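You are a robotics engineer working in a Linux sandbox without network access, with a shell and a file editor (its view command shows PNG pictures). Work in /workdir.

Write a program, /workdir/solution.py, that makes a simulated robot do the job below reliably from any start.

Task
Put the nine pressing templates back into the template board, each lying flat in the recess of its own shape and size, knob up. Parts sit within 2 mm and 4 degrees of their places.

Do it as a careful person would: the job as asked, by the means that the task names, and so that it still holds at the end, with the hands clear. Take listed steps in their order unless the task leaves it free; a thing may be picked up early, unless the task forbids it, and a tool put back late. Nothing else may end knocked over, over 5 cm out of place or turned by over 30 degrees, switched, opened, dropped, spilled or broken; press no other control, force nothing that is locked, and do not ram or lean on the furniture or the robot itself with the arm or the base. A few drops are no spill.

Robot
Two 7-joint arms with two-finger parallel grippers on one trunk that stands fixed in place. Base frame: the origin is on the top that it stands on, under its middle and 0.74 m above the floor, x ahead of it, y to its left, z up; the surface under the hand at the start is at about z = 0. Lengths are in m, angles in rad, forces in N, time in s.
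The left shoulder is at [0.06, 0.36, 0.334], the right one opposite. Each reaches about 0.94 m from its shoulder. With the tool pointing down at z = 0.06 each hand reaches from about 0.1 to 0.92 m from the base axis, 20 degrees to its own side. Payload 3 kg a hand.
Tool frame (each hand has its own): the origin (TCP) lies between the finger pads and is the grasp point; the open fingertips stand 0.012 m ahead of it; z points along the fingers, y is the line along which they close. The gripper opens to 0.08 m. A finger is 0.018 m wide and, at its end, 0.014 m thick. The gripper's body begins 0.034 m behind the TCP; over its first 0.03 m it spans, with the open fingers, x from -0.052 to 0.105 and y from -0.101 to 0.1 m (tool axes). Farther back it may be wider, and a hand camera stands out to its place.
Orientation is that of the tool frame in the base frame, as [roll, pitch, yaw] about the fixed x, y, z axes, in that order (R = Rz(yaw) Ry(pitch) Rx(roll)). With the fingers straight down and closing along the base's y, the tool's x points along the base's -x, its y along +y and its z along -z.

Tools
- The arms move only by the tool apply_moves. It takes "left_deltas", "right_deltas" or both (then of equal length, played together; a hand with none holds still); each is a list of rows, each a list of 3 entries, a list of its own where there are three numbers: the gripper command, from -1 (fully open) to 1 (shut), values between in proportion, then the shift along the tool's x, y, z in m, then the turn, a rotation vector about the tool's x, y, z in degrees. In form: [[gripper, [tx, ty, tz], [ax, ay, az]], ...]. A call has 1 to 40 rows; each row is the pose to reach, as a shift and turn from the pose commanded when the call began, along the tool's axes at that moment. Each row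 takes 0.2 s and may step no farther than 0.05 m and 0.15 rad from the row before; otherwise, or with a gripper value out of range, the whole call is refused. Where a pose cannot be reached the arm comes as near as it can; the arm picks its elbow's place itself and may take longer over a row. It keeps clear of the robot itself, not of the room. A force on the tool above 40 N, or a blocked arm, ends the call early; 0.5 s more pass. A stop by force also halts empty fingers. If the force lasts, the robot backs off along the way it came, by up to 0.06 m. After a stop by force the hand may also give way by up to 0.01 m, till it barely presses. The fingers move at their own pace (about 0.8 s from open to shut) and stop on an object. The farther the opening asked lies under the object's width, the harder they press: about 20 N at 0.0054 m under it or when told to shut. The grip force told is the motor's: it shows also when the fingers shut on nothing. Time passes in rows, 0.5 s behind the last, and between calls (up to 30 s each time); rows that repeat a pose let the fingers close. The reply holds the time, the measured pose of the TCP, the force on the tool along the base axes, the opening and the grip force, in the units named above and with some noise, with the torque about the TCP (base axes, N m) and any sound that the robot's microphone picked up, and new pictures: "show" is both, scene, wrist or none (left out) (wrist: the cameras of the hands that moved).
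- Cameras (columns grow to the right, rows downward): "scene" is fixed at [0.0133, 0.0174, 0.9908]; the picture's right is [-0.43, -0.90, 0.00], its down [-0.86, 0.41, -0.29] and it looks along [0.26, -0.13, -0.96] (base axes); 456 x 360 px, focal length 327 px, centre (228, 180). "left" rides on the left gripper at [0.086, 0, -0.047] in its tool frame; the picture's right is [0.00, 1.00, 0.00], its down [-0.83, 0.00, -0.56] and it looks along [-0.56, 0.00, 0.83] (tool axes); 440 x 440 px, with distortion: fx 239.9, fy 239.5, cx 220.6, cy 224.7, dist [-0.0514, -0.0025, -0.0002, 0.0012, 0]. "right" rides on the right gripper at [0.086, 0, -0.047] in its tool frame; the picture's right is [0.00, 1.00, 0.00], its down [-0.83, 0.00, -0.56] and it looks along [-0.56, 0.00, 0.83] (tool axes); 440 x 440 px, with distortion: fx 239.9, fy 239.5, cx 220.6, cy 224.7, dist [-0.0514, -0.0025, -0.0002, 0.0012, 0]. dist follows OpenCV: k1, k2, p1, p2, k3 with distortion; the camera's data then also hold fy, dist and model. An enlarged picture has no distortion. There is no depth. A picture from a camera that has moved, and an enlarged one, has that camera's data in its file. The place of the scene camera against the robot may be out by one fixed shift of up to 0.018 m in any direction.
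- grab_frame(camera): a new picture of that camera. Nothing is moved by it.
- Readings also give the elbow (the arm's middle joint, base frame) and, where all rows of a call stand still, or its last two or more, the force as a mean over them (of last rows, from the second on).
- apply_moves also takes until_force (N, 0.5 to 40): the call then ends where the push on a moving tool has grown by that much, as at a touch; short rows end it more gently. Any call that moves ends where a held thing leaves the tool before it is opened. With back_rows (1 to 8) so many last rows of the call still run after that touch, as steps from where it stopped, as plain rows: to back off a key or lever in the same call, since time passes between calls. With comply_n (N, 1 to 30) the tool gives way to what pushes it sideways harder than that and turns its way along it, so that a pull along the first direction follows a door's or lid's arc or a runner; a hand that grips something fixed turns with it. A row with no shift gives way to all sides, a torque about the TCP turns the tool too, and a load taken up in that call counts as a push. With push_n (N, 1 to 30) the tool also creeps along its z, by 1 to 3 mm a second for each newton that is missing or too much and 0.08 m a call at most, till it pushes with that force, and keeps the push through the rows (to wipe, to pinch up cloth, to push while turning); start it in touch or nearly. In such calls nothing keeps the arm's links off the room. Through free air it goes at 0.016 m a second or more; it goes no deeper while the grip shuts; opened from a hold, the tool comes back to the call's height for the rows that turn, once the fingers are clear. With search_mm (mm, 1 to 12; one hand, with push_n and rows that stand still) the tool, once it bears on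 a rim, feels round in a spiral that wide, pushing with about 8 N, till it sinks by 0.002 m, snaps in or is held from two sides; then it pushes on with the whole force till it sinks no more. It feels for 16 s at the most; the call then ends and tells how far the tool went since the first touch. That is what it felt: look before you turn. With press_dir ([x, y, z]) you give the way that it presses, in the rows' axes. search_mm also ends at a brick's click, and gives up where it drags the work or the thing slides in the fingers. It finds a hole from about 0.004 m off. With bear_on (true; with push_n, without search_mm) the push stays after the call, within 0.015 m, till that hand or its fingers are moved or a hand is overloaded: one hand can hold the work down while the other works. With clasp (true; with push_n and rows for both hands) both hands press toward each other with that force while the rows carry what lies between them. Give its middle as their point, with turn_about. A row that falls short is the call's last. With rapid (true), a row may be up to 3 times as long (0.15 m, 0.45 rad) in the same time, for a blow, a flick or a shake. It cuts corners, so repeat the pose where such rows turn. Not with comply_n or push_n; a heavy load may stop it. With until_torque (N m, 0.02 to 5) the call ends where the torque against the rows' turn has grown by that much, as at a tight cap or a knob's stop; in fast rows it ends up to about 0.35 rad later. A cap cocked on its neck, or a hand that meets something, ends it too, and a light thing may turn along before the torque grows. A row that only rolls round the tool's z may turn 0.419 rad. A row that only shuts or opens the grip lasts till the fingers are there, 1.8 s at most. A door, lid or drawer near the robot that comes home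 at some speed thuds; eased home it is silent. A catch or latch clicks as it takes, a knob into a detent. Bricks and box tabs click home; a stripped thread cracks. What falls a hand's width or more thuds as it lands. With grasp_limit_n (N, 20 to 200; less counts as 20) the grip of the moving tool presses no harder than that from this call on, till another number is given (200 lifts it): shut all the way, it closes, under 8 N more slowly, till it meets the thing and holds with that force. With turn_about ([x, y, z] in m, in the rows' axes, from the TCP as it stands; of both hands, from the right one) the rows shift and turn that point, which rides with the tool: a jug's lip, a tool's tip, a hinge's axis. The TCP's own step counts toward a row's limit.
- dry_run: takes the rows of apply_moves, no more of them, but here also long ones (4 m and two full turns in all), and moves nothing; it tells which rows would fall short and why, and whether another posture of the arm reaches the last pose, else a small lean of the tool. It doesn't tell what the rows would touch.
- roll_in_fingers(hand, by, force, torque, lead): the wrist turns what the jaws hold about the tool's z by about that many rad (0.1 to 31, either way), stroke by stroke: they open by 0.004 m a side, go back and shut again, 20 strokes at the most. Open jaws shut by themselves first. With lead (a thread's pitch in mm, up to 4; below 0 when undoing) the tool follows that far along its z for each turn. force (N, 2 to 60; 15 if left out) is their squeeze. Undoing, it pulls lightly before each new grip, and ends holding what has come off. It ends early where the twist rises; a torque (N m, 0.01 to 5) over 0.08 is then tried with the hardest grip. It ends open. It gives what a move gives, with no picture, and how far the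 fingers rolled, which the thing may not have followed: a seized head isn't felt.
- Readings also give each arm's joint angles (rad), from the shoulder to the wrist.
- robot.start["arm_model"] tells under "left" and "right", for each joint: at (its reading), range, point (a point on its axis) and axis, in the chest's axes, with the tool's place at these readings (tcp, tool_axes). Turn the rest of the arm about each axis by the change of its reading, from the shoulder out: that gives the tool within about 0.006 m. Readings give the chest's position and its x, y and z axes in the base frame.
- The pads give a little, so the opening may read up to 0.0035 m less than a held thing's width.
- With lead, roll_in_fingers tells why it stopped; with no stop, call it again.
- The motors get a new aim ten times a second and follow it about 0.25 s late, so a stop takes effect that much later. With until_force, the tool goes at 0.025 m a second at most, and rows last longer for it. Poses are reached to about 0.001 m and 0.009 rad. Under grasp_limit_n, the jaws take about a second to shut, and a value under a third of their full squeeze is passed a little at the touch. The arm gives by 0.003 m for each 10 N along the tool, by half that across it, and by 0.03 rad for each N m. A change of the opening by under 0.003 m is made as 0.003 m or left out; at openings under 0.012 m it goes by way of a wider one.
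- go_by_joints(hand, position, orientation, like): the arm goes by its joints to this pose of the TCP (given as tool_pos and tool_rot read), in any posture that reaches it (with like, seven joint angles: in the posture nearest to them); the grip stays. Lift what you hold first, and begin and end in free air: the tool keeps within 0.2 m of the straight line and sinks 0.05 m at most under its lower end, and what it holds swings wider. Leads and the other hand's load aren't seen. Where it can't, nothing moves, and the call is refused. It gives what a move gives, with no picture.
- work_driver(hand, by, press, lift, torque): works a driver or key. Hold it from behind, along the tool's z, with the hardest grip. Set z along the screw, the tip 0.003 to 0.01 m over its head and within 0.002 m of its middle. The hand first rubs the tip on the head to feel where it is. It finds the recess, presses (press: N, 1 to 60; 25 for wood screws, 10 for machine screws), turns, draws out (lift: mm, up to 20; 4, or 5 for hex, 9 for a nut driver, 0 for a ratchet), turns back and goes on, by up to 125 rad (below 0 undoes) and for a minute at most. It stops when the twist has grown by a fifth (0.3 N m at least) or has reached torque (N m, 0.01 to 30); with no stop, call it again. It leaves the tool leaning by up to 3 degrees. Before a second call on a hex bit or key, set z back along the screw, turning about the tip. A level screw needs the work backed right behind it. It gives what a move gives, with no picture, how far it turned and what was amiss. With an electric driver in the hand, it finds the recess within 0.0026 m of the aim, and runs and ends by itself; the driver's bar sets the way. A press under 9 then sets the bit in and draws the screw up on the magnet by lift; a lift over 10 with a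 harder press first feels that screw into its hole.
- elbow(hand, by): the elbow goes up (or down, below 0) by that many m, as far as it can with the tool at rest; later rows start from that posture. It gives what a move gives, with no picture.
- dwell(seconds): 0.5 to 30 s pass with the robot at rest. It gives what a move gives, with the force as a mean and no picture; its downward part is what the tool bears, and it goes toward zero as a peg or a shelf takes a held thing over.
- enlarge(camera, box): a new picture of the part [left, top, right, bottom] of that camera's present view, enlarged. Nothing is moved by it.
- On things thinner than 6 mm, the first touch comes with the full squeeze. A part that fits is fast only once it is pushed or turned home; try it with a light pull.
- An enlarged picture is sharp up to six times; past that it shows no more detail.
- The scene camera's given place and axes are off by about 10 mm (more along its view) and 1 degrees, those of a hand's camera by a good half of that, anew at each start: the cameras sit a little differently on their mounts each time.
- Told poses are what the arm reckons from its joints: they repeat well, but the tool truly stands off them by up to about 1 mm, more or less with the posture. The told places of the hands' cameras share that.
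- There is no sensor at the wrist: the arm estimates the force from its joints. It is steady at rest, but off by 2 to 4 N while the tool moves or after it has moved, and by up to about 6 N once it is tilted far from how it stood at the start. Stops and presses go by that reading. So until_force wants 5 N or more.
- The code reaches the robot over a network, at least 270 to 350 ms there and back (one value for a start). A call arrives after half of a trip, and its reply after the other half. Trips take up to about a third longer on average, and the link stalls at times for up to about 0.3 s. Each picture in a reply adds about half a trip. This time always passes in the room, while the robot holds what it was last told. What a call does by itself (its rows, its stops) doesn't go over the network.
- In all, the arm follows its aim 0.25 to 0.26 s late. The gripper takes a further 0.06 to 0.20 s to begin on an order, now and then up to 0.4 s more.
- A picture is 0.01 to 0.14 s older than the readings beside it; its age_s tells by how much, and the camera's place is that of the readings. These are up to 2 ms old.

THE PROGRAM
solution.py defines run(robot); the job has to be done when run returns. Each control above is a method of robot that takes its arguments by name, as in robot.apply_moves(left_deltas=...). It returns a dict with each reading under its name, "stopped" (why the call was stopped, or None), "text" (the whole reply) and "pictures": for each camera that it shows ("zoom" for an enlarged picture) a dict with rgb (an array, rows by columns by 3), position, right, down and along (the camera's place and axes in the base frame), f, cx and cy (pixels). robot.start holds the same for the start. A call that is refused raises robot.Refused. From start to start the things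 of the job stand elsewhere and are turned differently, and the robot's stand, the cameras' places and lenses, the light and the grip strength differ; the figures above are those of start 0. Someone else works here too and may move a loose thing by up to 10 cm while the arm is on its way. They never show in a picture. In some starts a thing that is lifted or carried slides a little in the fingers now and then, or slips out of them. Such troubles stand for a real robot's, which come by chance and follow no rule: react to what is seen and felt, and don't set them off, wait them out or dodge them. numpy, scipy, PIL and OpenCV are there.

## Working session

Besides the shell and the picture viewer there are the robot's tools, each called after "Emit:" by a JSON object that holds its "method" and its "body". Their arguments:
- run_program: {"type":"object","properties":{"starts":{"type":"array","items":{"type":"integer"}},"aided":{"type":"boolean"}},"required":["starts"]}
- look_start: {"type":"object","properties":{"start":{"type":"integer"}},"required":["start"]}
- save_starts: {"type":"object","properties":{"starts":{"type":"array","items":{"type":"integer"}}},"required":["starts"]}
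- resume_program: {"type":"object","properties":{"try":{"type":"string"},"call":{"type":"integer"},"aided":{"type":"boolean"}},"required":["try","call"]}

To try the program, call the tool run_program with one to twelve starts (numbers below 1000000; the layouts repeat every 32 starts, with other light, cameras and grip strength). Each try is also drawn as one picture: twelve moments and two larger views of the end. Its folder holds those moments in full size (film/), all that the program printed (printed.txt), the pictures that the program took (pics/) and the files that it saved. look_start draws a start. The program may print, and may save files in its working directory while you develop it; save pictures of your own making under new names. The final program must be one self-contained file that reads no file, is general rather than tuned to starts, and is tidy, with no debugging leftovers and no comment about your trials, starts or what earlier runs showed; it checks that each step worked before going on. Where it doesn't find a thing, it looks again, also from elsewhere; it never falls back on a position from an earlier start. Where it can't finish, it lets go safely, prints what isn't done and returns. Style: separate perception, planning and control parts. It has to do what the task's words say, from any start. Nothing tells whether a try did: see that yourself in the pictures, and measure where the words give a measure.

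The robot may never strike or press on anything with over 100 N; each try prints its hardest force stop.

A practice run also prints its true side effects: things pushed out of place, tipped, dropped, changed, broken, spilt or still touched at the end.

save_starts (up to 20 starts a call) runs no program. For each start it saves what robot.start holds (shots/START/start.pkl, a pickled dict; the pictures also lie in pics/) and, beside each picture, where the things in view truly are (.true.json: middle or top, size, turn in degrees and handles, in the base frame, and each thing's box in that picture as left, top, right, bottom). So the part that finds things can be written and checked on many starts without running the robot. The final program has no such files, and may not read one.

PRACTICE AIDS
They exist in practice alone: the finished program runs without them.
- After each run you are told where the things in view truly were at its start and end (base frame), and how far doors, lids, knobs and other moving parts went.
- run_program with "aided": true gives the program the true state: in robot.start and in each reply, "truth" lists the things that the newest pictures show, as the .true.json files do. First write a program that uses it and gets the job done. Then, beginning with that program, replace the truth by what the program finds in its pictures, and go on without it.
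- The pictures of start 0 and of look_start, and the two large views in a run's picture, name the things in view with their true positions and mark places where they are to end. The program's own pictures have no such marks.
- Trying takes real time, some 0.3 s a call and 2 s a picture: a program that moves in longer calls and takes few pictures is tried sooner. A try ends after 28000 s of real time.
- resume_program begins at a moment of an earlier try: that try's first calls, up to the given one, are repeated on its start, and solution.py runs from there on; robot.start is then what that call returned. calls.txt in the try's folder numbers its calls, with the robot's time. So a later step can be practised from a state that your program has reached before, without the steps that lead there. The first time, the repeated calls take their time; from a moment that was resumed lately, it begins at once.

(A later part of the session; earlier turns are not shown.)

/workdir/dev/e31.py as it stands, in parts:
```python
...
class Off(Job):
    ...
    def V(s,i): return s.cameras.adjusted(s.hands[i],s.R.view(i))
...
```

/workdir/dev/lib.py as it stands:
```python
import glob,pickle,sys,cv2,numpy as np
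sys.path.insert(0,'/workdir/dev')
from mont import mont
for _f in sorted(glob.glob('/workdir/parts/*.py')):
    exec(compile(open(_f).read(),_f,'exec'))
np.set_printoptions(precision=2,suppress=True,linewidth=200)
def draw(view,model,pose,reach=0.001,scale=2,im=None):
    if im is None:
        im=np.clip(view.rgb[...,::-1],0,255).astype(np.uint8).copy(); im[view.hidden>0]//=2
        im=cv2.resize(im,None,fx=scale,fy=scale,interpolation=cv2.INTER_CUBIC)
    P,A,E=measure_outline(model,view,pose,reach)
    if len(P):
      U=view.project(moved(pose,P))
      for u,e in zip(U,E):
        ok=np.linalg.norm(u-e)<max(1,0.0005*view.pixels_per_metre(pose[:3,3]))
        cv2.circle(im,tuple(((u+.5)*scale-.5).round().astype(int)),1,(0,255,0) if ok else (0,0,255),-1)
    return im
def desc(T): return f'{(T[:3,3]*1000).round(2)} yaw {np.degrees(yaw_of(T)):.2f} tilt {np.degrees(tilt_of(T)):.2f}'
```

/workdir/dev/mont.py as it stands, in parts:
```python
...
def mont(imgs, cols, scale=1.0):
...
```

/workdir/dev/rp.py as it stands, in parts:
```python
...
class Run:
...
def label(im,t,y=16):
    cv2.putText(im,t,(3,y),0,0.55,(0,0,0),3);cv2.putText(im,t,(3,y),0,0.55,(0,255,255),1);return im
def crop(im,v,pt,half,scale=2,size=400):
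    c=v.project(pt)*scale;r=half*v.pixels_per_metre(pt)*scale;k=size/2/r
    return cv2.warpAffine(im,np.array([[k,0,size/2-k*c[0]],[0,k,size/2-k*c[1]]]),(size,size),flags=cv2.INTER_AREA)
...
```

View /workdir/runs/020_start5/film.png

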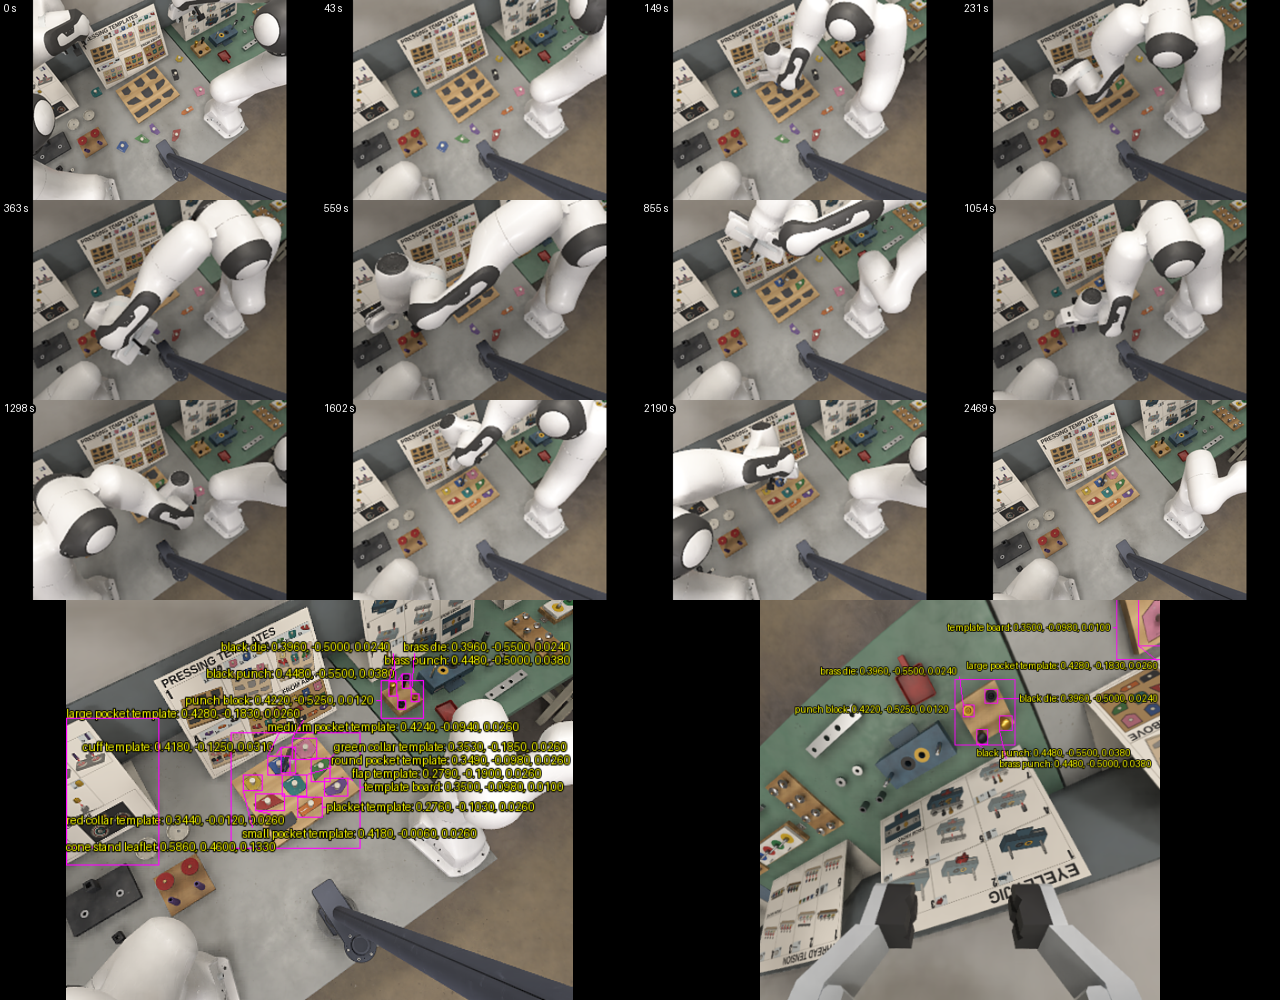

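```bash
cd /workdir && sed -n 36,62p runs/020_start5/notes.txt | cut -c1-250; echo ......; grep -nE "##|plan_route|REFUSED" runs/020_start5/notes.txt | awk -F: '$1>400' | grep -v "on the way" | cut -c1-200 | head -24
```

```text
[218s c128 p31] TEST DROP cuff [ 327.7 -130.5  119.4] y147.7 t90.9
[223s c131 p31] ## cuff: test drop
[226s c134 p32] search cuff None None (2.5s)
[226s c134 p32] clues cuff [[0.48, -0.027, 0.019], [0.431, -0.136, 0.019], [0.12, -0.295, 0.019], [0.274, -0.411, 0.019], [0.42, -0.412, 0.019], [0.37, -0.411, 0.019], [0.221, -0.412, 0.019], [0.523, -0.23, 0.019]] TRUE [ 418. -134.   31.] y125.0 t11
[233s c137 p33] search cuff None None (0.2s)
[251s c148 p36] fit_silhouettes cuff 3 views 0.00 None (0.2s)
[251s c148 p36] search cuff None None (1.6s)
[251s c148 p36] examine cuff at [ 0.48 -0.03  0.02] -> None TRUE [ 418. -134.   31.] y125.0 t115 (30.6s)
[258s c151 p37] search cuff None None (1.6s)
[274s c160 p40] fit_silhouettes cuff 4 views 0.42 [ 424.8 -127.2   29.3] y-41.7 t101.2 (0.2s)
[274s c160 p40] search cuff None None (0.6s)
[274s c160 p40] examine cuff at [ 0.43 -0.14  0.02] -> None TRUE [ 418. -134.   31.] y125.0 t115 (29.1s)
[279s c163 p41] search cuff None None (2.7s)
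[279s c163 p41] clues cuff [[0.424, -0.134, 0.019], [0.519, -0.239, 0.019], [0.415, 0.19, 0.019], [0.068, -0.009, 0.019], [0.403, -0.416, 0.019], [0.142, -0.33, 0.019], [0.102, -0.279, 0.019], [0.229, -0.416, 0.019]] TRUE [ 418. -134.   31.] y125.0 t
[288s c165 p41] posture off [ 1.63  0.5  -0.99  2.79  0.49 -0.25 -2.52] [ 0.04  0.02 -0.08  0.02 -0.21  0.01  0.18]
[289s c167 p42] search cuff None None (0.8s)
[309s c178 p45] fit_silhouettes cuff 4 views 0.00 None (0.2s)
[309s c178 p45] search cuff None None (0.6s)
[309s c178 p45] examine cuff at [ 0.52 -0.24  0.02] -> None TRUE [ 418. -134.   31.] y125.0 t115 (37.2s)
[313s c179 p45] posture off [ 0.91  0.5   0.07  2.33 -0.06 -0.28 -3.17] [ 0.06  0.   -0.1  -0.01 -0.21 -0.    0.21]
[315s c181 p46] search cuff None None (0.0s)
[328s c190 p49] fit_silhouettes cuff 4 views 0.00 None (0.1s)
[328s c190 p49] search cuff None None (0.1s)
[328s c190 p49] examine cuff at [0.41 0.19 0.02] -> None TRUE [ 418. -134.   31.] y125.0 t115 (22.4s)
[336s c194 p50] search cuff None None (2.7s)
[336s c194 p50] clues cuff [[-0.007, -0.017, 0.019], [0.48, -0.189, 0.019], [-0.076, 0.035, 0.019], [0.441, -0.135, 0.019], [0.197, -0.422, 0.019], [0.314, -0.417, 0.019], [0.25, -0.417, 0.019], [0.029, 0.032, 0.019], [-0.058, -0.013, 0.019], [-0.091
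[336s c194 p50] plan_route right refused 0 stops None from [ 0.9  -0.63  0.59  2.77 -0.2   1.22 -1.  ] to [-0.04 -1.33  1.7   1.82  0.54  1.81 -1.7 ] (3.3s)
......
454:[2172s c1185 p275] plan_route left refused 0 stops None from [0.75 1.33 0.91 1.08 0.15 0.03 1.74] to [0.58 1.44 1.03 0.99 0.55 0.49 0.8 ] (3.2s)
456:[2172s c1185 p275] plan_route left refused 0 stops None from [0.75 1.33 0.91 1.08 0.15 0.03 1.74] to [0.58 1.35 1.02 1.13 1.35 0.25 0.48] (3.1s)
461:[2172s c1185 p275] ## cuff: it wasn't found
486:[2225s c1214 p283] ## medium pocket: in its recess
509:[2326s c1267 p299] plan_route right refused 0 stops None from [ 0.91 -0.63  0.59  2.77 -0.2   1.22 -0.99] to [-0.39 -1.41  1.74  1.46  0.62  2.22 -1.1 ] (3.2s)
512:[2340s c1271 p300] plan_route right refused 0 stops None from [1.4  0.01 0.12 2.39 0.51 1.12 1.63] to [ 0.63 -0.89  1.56  2.72 -2.19 -0.28 -0.47] (2.9s)
514:[2340s c1271 p300] plan_route right refused 0 stops None from [1.4  0.01 0.12 2.39 0.51 1.12 1.63] to [ 2.55  0.22  0.01  2.72 -1.2   1.21 -0.22] (2.8s)
519:[2367s c1282 p302] plan_route right refused 0 stops None from [0.79 0.38 0.56 2.25 0.45 1.22 1.62] to [ 1.23  0.47  0.56  2.11 -0.02  1.18  0.43] (2.1s)
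521:[2367s c1282 p302] plan_route right refused 0 stops None from [0.79 0.38 0.56 2.25 0.45 1.22 1.62] to [ 2.62  1.2  -1.06  1.47  0.7   2.02 -0.37] (2.3s)
526:[2395s c1290 p303] plan_route right refused 0 stops None from [ 2.28  0.69  0.02  1.79 -0.53  1.65 -0.13] to [ 1.23  0.78 -0.13  1.05 -0.25  1.8  -0.62] (3.1s)
528:[2395s c1290 p303] plan_route right refused 0 stops None from [ 2.28  0.69  0.02  1.79 -0.53  1.65 -0.13] to [0.75 0.31 0.04 1.85 0.65 1.13 1.15] (3.5s)
530:[2395s c1290 p303] plan_route right refused 0 stops None from [ 2.28  0.69  0.02  1.79 -0.53  1.65 -0.13] to [ 0.25 -0.15 -0.1   2.38 -0.31  1.44 -0.42] (3.7s)
532:[2395s c1290 p303] plan_route right refused 0 stops None from [ 2.28  0.69  0.02  1.79 -0.53  1.65 -0.13] to [-0.11 -0.2  -0.27  2.43  0.32  1.39  0.55] (4.1s)
534:[2395s c1290 p303] plan_route right refused 0 stops None from [ 2.28  0.69  0.02  1.79 -0.53  1.65 -0.13] to [ 1.42  0.4  -0.35  1.69  0.51  1.57  0.58] (2.6s)
536:[2395s c1290 p303] plan_route right refused 0 stops None from [ 2.28  0.69  0.02  1.79 -0.53  1.65 -0.13] to [ 0.79 -0.22  0.52  2.67 -0.48  0.1  -2.4 ] (4.0s)
538:[2395s c1290 p303] plan_route right refused 0 stops None from [ 2.28  0.69  0.02  1.79 -0.53  1.65 -0.13] to [ 0.43 -0.91 -0.72  2.82 -0.3   1.68  0.5 ] (3.8s)
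540:[2395s c1290 p303] plan_route right refused 0 stops None from [ 2.28  0.69  0.02  1.79 -0.53  1.65 -0.13] to [-0.37 -0.71  0.07  2.84  0.05  1.61  0.  ] (4.5s)
542:[2395s c1290 p303] plan_route right refused 0 stops None from [ 2.28  0.69  0.02  1.79 -0.53  1.65 -0.13] to [ 0.82 -0.23 -0.08  2.58  0.17  0.86  1.33] (4.4s)
544:[2395s c1290 p303] plan_route right refused 0 stops None from [ 2.28  0.69  0.02  1.79 -0.53  1.65 -0.13] to [ 1.57  0.33 -0.38  2.08 -0.49  1.54 -0.22] (4.1s)
546:[2395s c1290 p303] plan_route right refused 0 stops None from [ 2.28  0.69  0.02  1.79 -0.53  1.65 -0.13] to [ 1.56 -0.09 -0.32  2.43  0.06  1.37  0.95] (4.0s)
548:[2395s c1290 p303] plan_route right refused 0 stops None from [ 2.28  0.69  0.02  1.79 -0.53  1.65 -0.13] to [ 0.39 -0.34  0.78  2.56  0.37  1.28  0.95] (4.9s)
550:[2395s c1290 p303] plan_route right refused 0 stops None from [ 2.28  0.69  0.02  1.79 -0.53  1.65 -0.13] to [0.99 0.82 0.15 1.05 0.01 1.69 1.15] (5.0s)
552:[2395s c1290 p303] plan_route right refused 0 stops None from [ 2.28  0.69  0.02  1.79 -0.53  1.65 -0.13] to [ 0.63  0.43  0.48  1.79 -0.04  0.98  1.8 ] (5.5s)
554:[2395s c1290 p303] plan_route right refused 0 stops None from [ 2.28  0.69  0.02  1.79 -0.53  1.65 -0.13] to [ 0.85 -0.29 -0.35  2.67 -0.56  1.34  0.28] (5.2s)
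```

```bash
cd /workdir && grep -nE "##|TEST|examine|fit_silh|plan |plan_res|clues" runs/020_start17/notes.txt | grep -vE "spot None|on the way" | cut -c1-200 | awk 'NR<=14 || /placket/ || (/examine/ && !/None/)' | head -40; echo; grep -nE "##|TEST|examine|fit_silh|plan |plan_res|refit" runs/020_start25/notes.txt | grep -E "cuff" | cut -c1-200 | head -30
```

```text
22:[158s c90 p25] ## round pocket: in its recess
32:[196s c114 p29] ## green collar: in its recess
36:[220s c127 p31] TEST DROP cuff [ 425.5 -160.2  115.5] y-4.1 t86.2
37:[224s c130 p31] ## cuff: test drop
39:[228s c133 p32] clues cuff [[0.451, -0.276, 0.019], [0.341, -0.161, 0.019], [0.288, -0.162, 0.019], [0.536, -0.137, 0.019], [0.537, -0.008, 0.019], [0.567, -0.008, 0.019], [0.126, -0.303, 0.019], [
41:[235s c136 p33] examine cuff at [ 0.45 -0.28  0.02] -> None TRUE [ 319. -169.   31.] y-180.0 t115 (9.5s)
43:[258s c149 p37] fit_silhouettes cuff 4 views 0.27 [ 330.3 -160.5   40.6] y-168.3 t95.7 (0.2s)
45:[258s c149 p37] examine cuff at [ 0.34 -0.16  0.02] -> None TRUE [ 319. -169.   31.] y-180.0 t115 (28.9s)
47:[265s c152 p38] clues cuff [[0.288, -0.163, 0.019], [0.341, -0.16, 0.019], [0.485, 0.195, 0.019], [0.473, -0.462, 0.019]] TRUE [ 319. -169.   31.] y-180.0 t115 (2.6s)
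49:[287s c164 p42] fit_silhouettes cuff 4 views 0.00 None (0.2s)
51:[287s c164 p42] examine cuff at [ 0.29 -0.16  0.02] -> None TRUE [ 319. -169.   31.] y-180.0 t115 (29.5s)
53:[310s c176 p46] fit_silhouettes cuff 4 views 0.00 None (0.3s)
55:[310s c176 p46] examine cuff at [0.49 0.19 0.02] -> None TRUE [ 319. -169.   31.] y-180.0 t115 (26.2s)
57:[317s c180 p47] clues cuff [[0.296, -0.163, 0.019], [0.343, -0.164, 0.019], [0.092, -0.278, 0.019], [0.137, -0.334, 0.019], [0.511, -0.124, 0.019], [0.439, -0.418, 0.019], [-0.02, 0.009, 0.019], [0
186:[954s c519 p139] examine flap at [0.46 0.09 0.  ] -> [458.1  93.5   1.4] y40.3 t0.0 TRUE [458.  93.  12.] y40.0 t0 (4.7s)
219:[1134s c621 p156] TEST DROP placket [195.2 -44.5  82. ] y90.6 t83.2
220:[1138s c624 p156] ## placket: test drop
222:[1142s c627 p157] clues placket [[0.185, -0.12, 0.019]] TRUE [ 184. -122.   12.] y-104.0 t180 (1.0s)
224:[1162s c639 p161] fit_silhouettes placket 4 views 0.96 [ 184.5 -121.7   23. ] y-103.7 t179.3 (0.1s)
225:[1162s c639 p161] examine placket at [ 0.18 -0.12  0.02] -> [ 184.5 -121.7   23. ] y-103.7 t179.3 TRUE [ 184. -122.   12.] y-104.0 t180 (21.0s)
226:[1162s c639 p161] plan_rescue placket inf None  (0.1s)
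228:[1162s c639 p161] ## placket: no way to take it was found
281:[1332s c737 p179] clues placket [[0.168, -0.128, 0.001], [0.182, -0.121, 0.019], [0.566, -0.251, 0.019]] TRUE [ 184. -122.   12.] y-104.0 t180 (1.9s)
283:[1354s c749 p183] fit_silhouettes placket 4 views 0.96 [ 185.2 -122.6   23.8] y-103.6 t179.7 (0.3s)
284:[1354s c749 p183] examine placket at [ 0.17 -0.13  0.  ] -> [ 185.2 -122.6   23.8] y-103.6 t179.7 TRUE [ 184. -122.   12.] y-104.0 t180 (26.2s)
285:[1354s c749 p183] plan_rescue placket inf None  (0.2s)
287:[1354s c749 p183] ## placket: no way to take it was found
428:[2025s c1108 p291] clues placket [[0.168, -0.121, 0.002], [0.182, -0.12, 0.019], [0.566, -0.246, 0.019], [0.566, -0.267, 0.019]] TRUE [ 184. -122.   12.] y-104.0 t180 (1.6s)
430:[2046s c1120 p295] fit_silhouettes placket 4 views 0.95 [ 185.2 -122.4   23.9] y-103.8 t179.5 (0.1s)
431:[2046s c1120 p295] examine placket at [ 0.17 -0.12  0.  ] -> [ 185.2 -122.4   23.9] y-103.8 t179.5 TRUE [ 184. -122.   12.] y-104.0 t180 (22.2s)
432:[2046s c1120 p295] plan_rescue placket inf None  (0.1s)
434:[2046s c1120 p295] ## placket: no way to take it was found
508:[2379s c1306 p352] examine cuff at [ 0.52 -0.43  0.02] -> [ 473.7 -474.5   17.8] y-165.7 t61.2 TRUE [ 319. -169.   31.] y-180.0 t115 (26.7s)
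525:[2407s c1321 p356] ## Not done: cuff, placket

74:[388s c231 p48] plan cuff 2.6 right flip 0 lean 0.00 spot None (0.8s)
75:[393s c234 p49] refit_template cuff sup 1.00 n130 [ 547.7 -376.4    1. ] y28.1 t0.0 TRUE [ 548. -376.   12.] y28.0 t0 (0.1s)
77:[412s c244 p50] TEST DROP cuff [442.6 -18.7 115.9] y-169.0 t84.0
78:[416s c247 p50] ## cuff: test drop
82:[427s c253 p52] examine cuff at [0.44 0.06 0.02] -> None TRUE [440.  57.  12.] y-82.0 t180 (8.9s)
84:[434s c257 p53] examine cuff at [ 0.51 -0.12  0.02] -> None TRUE [440.  57.  12.] y-82.0 t180 (8.5s)
88:[465s c274 p58] fit_silhouettes cuff 4 views 0.17 [565.4  72.9  28. ] y88.7 t87.7 (0.3s)
90:[465s c274 p58] examine cuff at [0.58 0.08 0.02] -> None TRUE [440.  57.  12.] y-82.0 t180 (27.1s)
92:[485s c286 p62] fit_silhouettes cuff 4 views 0.00 None (0.2s)
94:[485s c286 p62] examine cuff at [0.46 0.19 0.02] -> None TRUE [440.  57.  12.] y-82.0 t180 (22.6s)
98:[523s c304 p67] fit_silhouettes cuff 4 views 0.37 [267.5 451.6  34.7] y95.0 t176.8 (0.1s)
100:[523s c304 p67] examine cuff at [ 0.28  0.46 -0.  ] -> None TRUE [440.  57.  12.] y-82.0 t180 (33.7s)
102:[545s c316 p71] fit_silhouettes cuff 4 views 0.03 [464.6 306.2  29. ] y47.0 t66.9 (0.2s)
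104:[545s c316 p71] examine cuff at [0.47 0.28 0.02] -> None TRUE [440.  57.  12.] y-82.0 t180 (26.5s)
108:[562s c323 p73] examine cuff at [ 0.3  -0.42  0.02] -> None TRUE [440.  57.  12.] y-82.0 t180 (7.0s)
110:[580s c335 p77] fit_silhouettes cuff 3 views 0.13 [ 105.4 -278.2   54.3] y-44.2 t92.7 (0.2s)
112:[580s c335 p77] examine cuff at [ 0.09 -0.27  0.02] -> None TRUE [440.  57.  12.] y-82.0 t180 (20.4s)
133:[619s c361 p81] examine cuff at [0.09 0.27 0.02] -> None TRUE [440.  57.  12.] y-82.0 t180 (37.9s)
135:[652s c379 p85] fit_silhouettes cuff 3 views 0.00 None (0.2s)
137:[652s c379 p85] examine cuff at [0.13 0.39 0.02] -> None TRUE [440.  57.  12.] y-82.0 t180 (33.5s)
141:[689s c400 p90] fit_silhouettes cuff 4 views 0.71 [ 584.2 -565.6   24.5] y93.4 t94.4 (0.1s)
143:[689s c400 p90] examine cuff at [ 0.59 -0.57  0.02] -> [ 584.2 -565.6   24.5] y93.4 t94.4 TRUE [440.  57.  12.] y-82.0 t180 (23.1s)
144:[689s c400 p90] plan_rescue cuff inf None  (0.1s)
145:[689s c400 p90] plan cuff inf None flip 0 lean 0.00 spot None (0.1s)
146:[689s c400 p90] ## cuff: no way to take it was found
204:[966s c554 p115] plan cuff inf None flip 0 lean 0.00 spot None (0.0s)
208:[975s c560 p117] examine cuff at [0.44 0.06 0.02] -> None TRUE [440.  57.  12.] y-82.0 t180 (7.1s)
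210:[999s c575 p121] fit_silhouettes cuff 3 views 0.00 None (0.2s)
212:[999s c575 p121] examine cuff at [ 0.57 -0.01  0.02] -> None TRUE [440.  57.  12.] y-82.0 t180 (26.1s)
216:[1012s c582 p123] examine cuff at [0.42 0.07 0.02] -> None TRUE [440.  57.  12.] y-82.0 t180 (8.5s)
```

```bash
cd /workdir && cat dev/rp.py dev/v1.py dev/e31.py | head -70; grep -nE "examine|fit_silh|clues|search " runs/020_start5/notes.txt | awk -F: '$1>330 && $1<356' | cut -c1-220
```

```text
from lib import *
TN={t.name:t for t in TEMPLATES}
class Run:
    def __init__(s,n):
        n,_,k=str(n).partition("_");s.dir=glob.glob(f"/workdir/runs/{int(n):03d}_start{k or chr(42)}")[0];d=pickle.load(open(s.dir+'/log.pkl','rb'));s.log,s.events,s.pics,s.start=d['log'],d['events'],d['pics'],d['start']
    def view(s,i):
        p,png,a=s.pics[i];v=View(dict(p,rgb=cv2.imdecode(png,1)),*a);v.id=i;return v
    def thaw(s,x):
        if isinstance(x,tuple) and x and isinstance(x[0],str):
            if x[0]=='view':
                v=s.view(x[1]);v.pose,v.grey=x[2],x[3];v.hidden=np.unpackbits(x[4])[:v.hidden.size].reshape(v.hidden.shape);return v
            if x[0]=='template': return TN[x[1]]
            if x[0]=='fit': return Fit(*x[1:])
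            if x[0]=='grid': return Grid(*x[1:])
        if isinstance(x,(list,tuple)): return [s.thaw(v) for v in x]
        return x
    def ev(s,name): return [(s.thaw(a),s.thaw(r),T) for n,a,r,T in s.events if n==name]
def sdesc(T):
    s=to_step(T); return f'{(s[:3]*1000).round(1)} {np.degrees(s[3:]).round(1)}'
def label(im,t,y=16):
    cv2.putText(im,t,(3,y),0,0.55,(0,0,0),3);cv2.putText(im,t,(3,y),0,0.55,(0,255,255),1);return im
def crop(im,v,pt,half,scale=2,size=400):
    c=v.project(pt)*scale;r=half*v.pixels_per_metre(pt)*scale;k=size/2/r
    return cv2.warpAffine(im,np.array([[k,0,size/2-k*c[0]],[0,k,size/2-k*c[1]]]),(size,size),flags=cv2.INTER_AREA)
def hmap(H,T=None,k=5):
    im=cv2.applyColorMap(np.clip(H/0.28*255,0,255).astype(np.uint8),cv2.COLORMAP_TURBO);im[H==0]=200
    im=cv2.resize(im,None,fx=k,fy=k,interpolation=cv2.INTER_NEAREST)
    for n,t in (T or {}).items():
        c=np.array([[1,1],[1,-1],[-1,-1],[-1,1]])*np.array(t['size'][:2])/2@rot_z(np.radians(t['yaw']))[:2,:2].T+t['centre'][:2]
        cv2.polylines(im,[((ROOM_GRID.index(c)[:,::-1]+.5)*k).astype(int)],True,(0,0,0))
    return np.ascontiguousarray(im[::-1,::-1])[k*15:-k*15,k*15:-k*5]
from rp import *
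r=Run(sys.argv[1])
ims=[]
for i in map(int,sys.argv[2:]):
    p,png,a=r.pics[i]; im=cv2.imdecode(png,1)[...,::-1].copy()
    ims.append(label(cv2.resize(im,(520,520),interpolation=cv2.INTER_CUBIC),f'{i} f{p["f"]:.0f} {im.shape[0]}'))
cv2.imwrite('../view/a.png',mont(ims,3))
from rp import *
class Off(Job):
    def __init__(s,R):
        a=[a for n,a,r,T in R.events if n=='survey'][0]
        loose,board,bare,grid,mounts,greys=R.thaw(a)
        s.R=R;s.cameras=Cameras(None);s.cameras.mounts=dict(mounts);s.cameras.greys=dict(greys)
        s.hands=[k['camera'] for n,k,r in R.log if n in('enlarge','grab_frame')]
        for (ss,),r,T in R.ev('calibrate_mount'):
            h=s.hands[ss[0][0].id];s.cameras.mounts[h]=r[0];s.cameras.greys[h]=ss[-1][0].grey if h=='left' else s.cameras.greys[h]
        for (t,views,g,*_),r,T in R.ev('refit_template'): s.cameras.greys[s.hands[views[0].id]]=views[0].grey
        s.room=Room();s.room.board=board;s.room.limit=board[0,3]+WORK_DEPTH;H=[r for n,a,r,T in R.events if n=='heights'][-1];s.room.set_heights(H*(H!=UNSEEN_HEIGHT),H)
        s.bare,s.table_grid,s.loose,s.seated=bare,grid,dict(loose),set()
    def V(s,i): return s.cameras.adjusted(s.hands[i],s.R.view(i))
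if __name__=='__main__':
    J=Off(Run('18_24'));t=TN['cuff'];pose=flat_pose(0.3135,0.0243,0.0005,np.radians(-176));ims=[];print(J.cameras.greys)
    for i in (137,150,151,159,160,161,162,163,164):
        v=J.V(i)
        if i in(137,150,159): print(i,np.round(J.clues(t,v,np.r_[v.position[:2],0]),3).tolist())
        f=J.search_closely(t,[v],pose[:3,3],0.09);print(i,f and (desc(f.pose),f.support))
        e=plate_evidence(t,v.colours(v.rgb),1/v.pixels_per_metre(pose[:3,3]))
        ims.append(crop(cv2.cvtColor((e*255).astype(np.uint8),cv2.COLOR_GRAY2BGR),v,pose[:3,3],0.12 if i in (137,150,159) else 0.06,scale=1,size=300))
    for ids in ((138,139,140,141),(151,152,153,154),(160,161,162,163)):
        vs=[J.V(i) for i in ids];f=J.search_closely(t,vs,pose[:3,3],0.09);print(ids,f and (desc(f.pose),f.support))
    cv2.imwrite('../view/a.png',mont(ims,3))
333:[1534s c844 p184] search cuff None None (4.2s)
334:[1534s c844 p184] clues cuff [[0.434, -0.134, 0.019], [0.49, -0.047, 0.019], [0.423, 0.19, 0.019], [0.385, -0.411, 0.019], [0.407, 0.236, 0.019], [0.445, -0.411, 0.019], [0.518, -0.222, 0.019]] TRUE [ 418. -125.   31
335:[1544s c847 p185] search cuff None None (1.4s)
337:[1560s c856 p188] fit_silhouettes cuff 4 views 0.00 None (0.2s)
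338:[1560s c856 p188] search cuff None None (1.3s)
339:[1560s c856 p188] examine cuff at [ 0.43 -0.13  0.02] -> None TRUE [ 418. -125.   31.] y133.0 t115 (27.2s)
340:[1565s c859 p189] search cuff None None (0.7s)
341:[1584s c869 p192] fit_silhouettes cuff 3 views 0.07 [512.6 -44.3  34.6] y-62.5 t104.7 (0.3s)
342:[1584s c869 p192] search cuff None None (1.1s)
343:[1584s c869 p192] examine cuff at [ 0.49 -0.05  0.02] -> None TRUE [ 418. -125.   31.] y133.0 t115 (27.5s)
344:[1590s c872 p193] search cuff None None (2.0s)
345:[1590s c872 p193] clues cuff [[0.483, -0.193, 0.019], [0.434, -0.132, 0.019], [0.518, -0.22, 0.019], [0.519, -0.239, 0.019], [0.415, 0.188, 0.019], [0.441, -0.416, 0.019], [0.628, 0.134, 0.019], [0.245, -0.417, 0.019
346:[1596s c875 p194] search cuff None None (1.9s)
347:[1616s c886 p197] fit_silhouettes cuff 4 views 0.00 None (0.2s)
348:[1616s c886 p197] search cuff None None (0.7s)
349:[1616s c886 p197] examine cuff at [ 0.48 -0.19  0.02] -> None TRUE [ 418. -125.   31.] y133.0 t115 (29.8s)
350:[1626s c891 p198] search cuff None None (0.3s)
351:[1647s c903 p201] fit_silhouettes cuff 4 views 0.00 None (0.1s)
352:[1647s c903 p201] search cuff None None (0.2s)
353:[1647s c903 p201] examine cuff at [ 0.52 -0.22  0.02] -> None TRUE [ 418. -125.   31.] y133.0 t115 (29.1s)
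354:[1653s c906 p202] search cuff None None (1.6s)
355:[1653s c906 p202] clues cuff [[-0.006, -0.017, 0.019], [0.027, 0.03, 0.019], [-0.077, 0.038, 0.019], [0.444, -0.13, 0.019], [0.213, -0.42, 0.019], [-0.04, 0.003, 0.019], [-0.088, 0.002, 0.019]] TRUE [ 418. -125.   31
```

```bash
cd /workdir/dev && cat > e41.py <<'EOF'
from e31 import *
ims=[]
for run,ids,place in (('20_25',(52,),(0.44,0.057,0.02)),('20_17',(34,35,36,37),(0.319,-0.169,0.03)),('20_5',(37,38,39,40,185,186,187),(0.418,-0.134,0.03))):
    J=Off(Run(run))
    for i in ids:
        v=J.V(i);im=np.ascontiguousarray(v.rgb[...,::-1]).astype(np.uint8)
        ims.append(label(crop(im,v,np.array(place),0.075,scale=1,size=330),f'{run} {i}'))
cv2.imwrite('../view/a.png',mont(ims,4))
EOF
python3 e41.py
```

```text
(no output)
```

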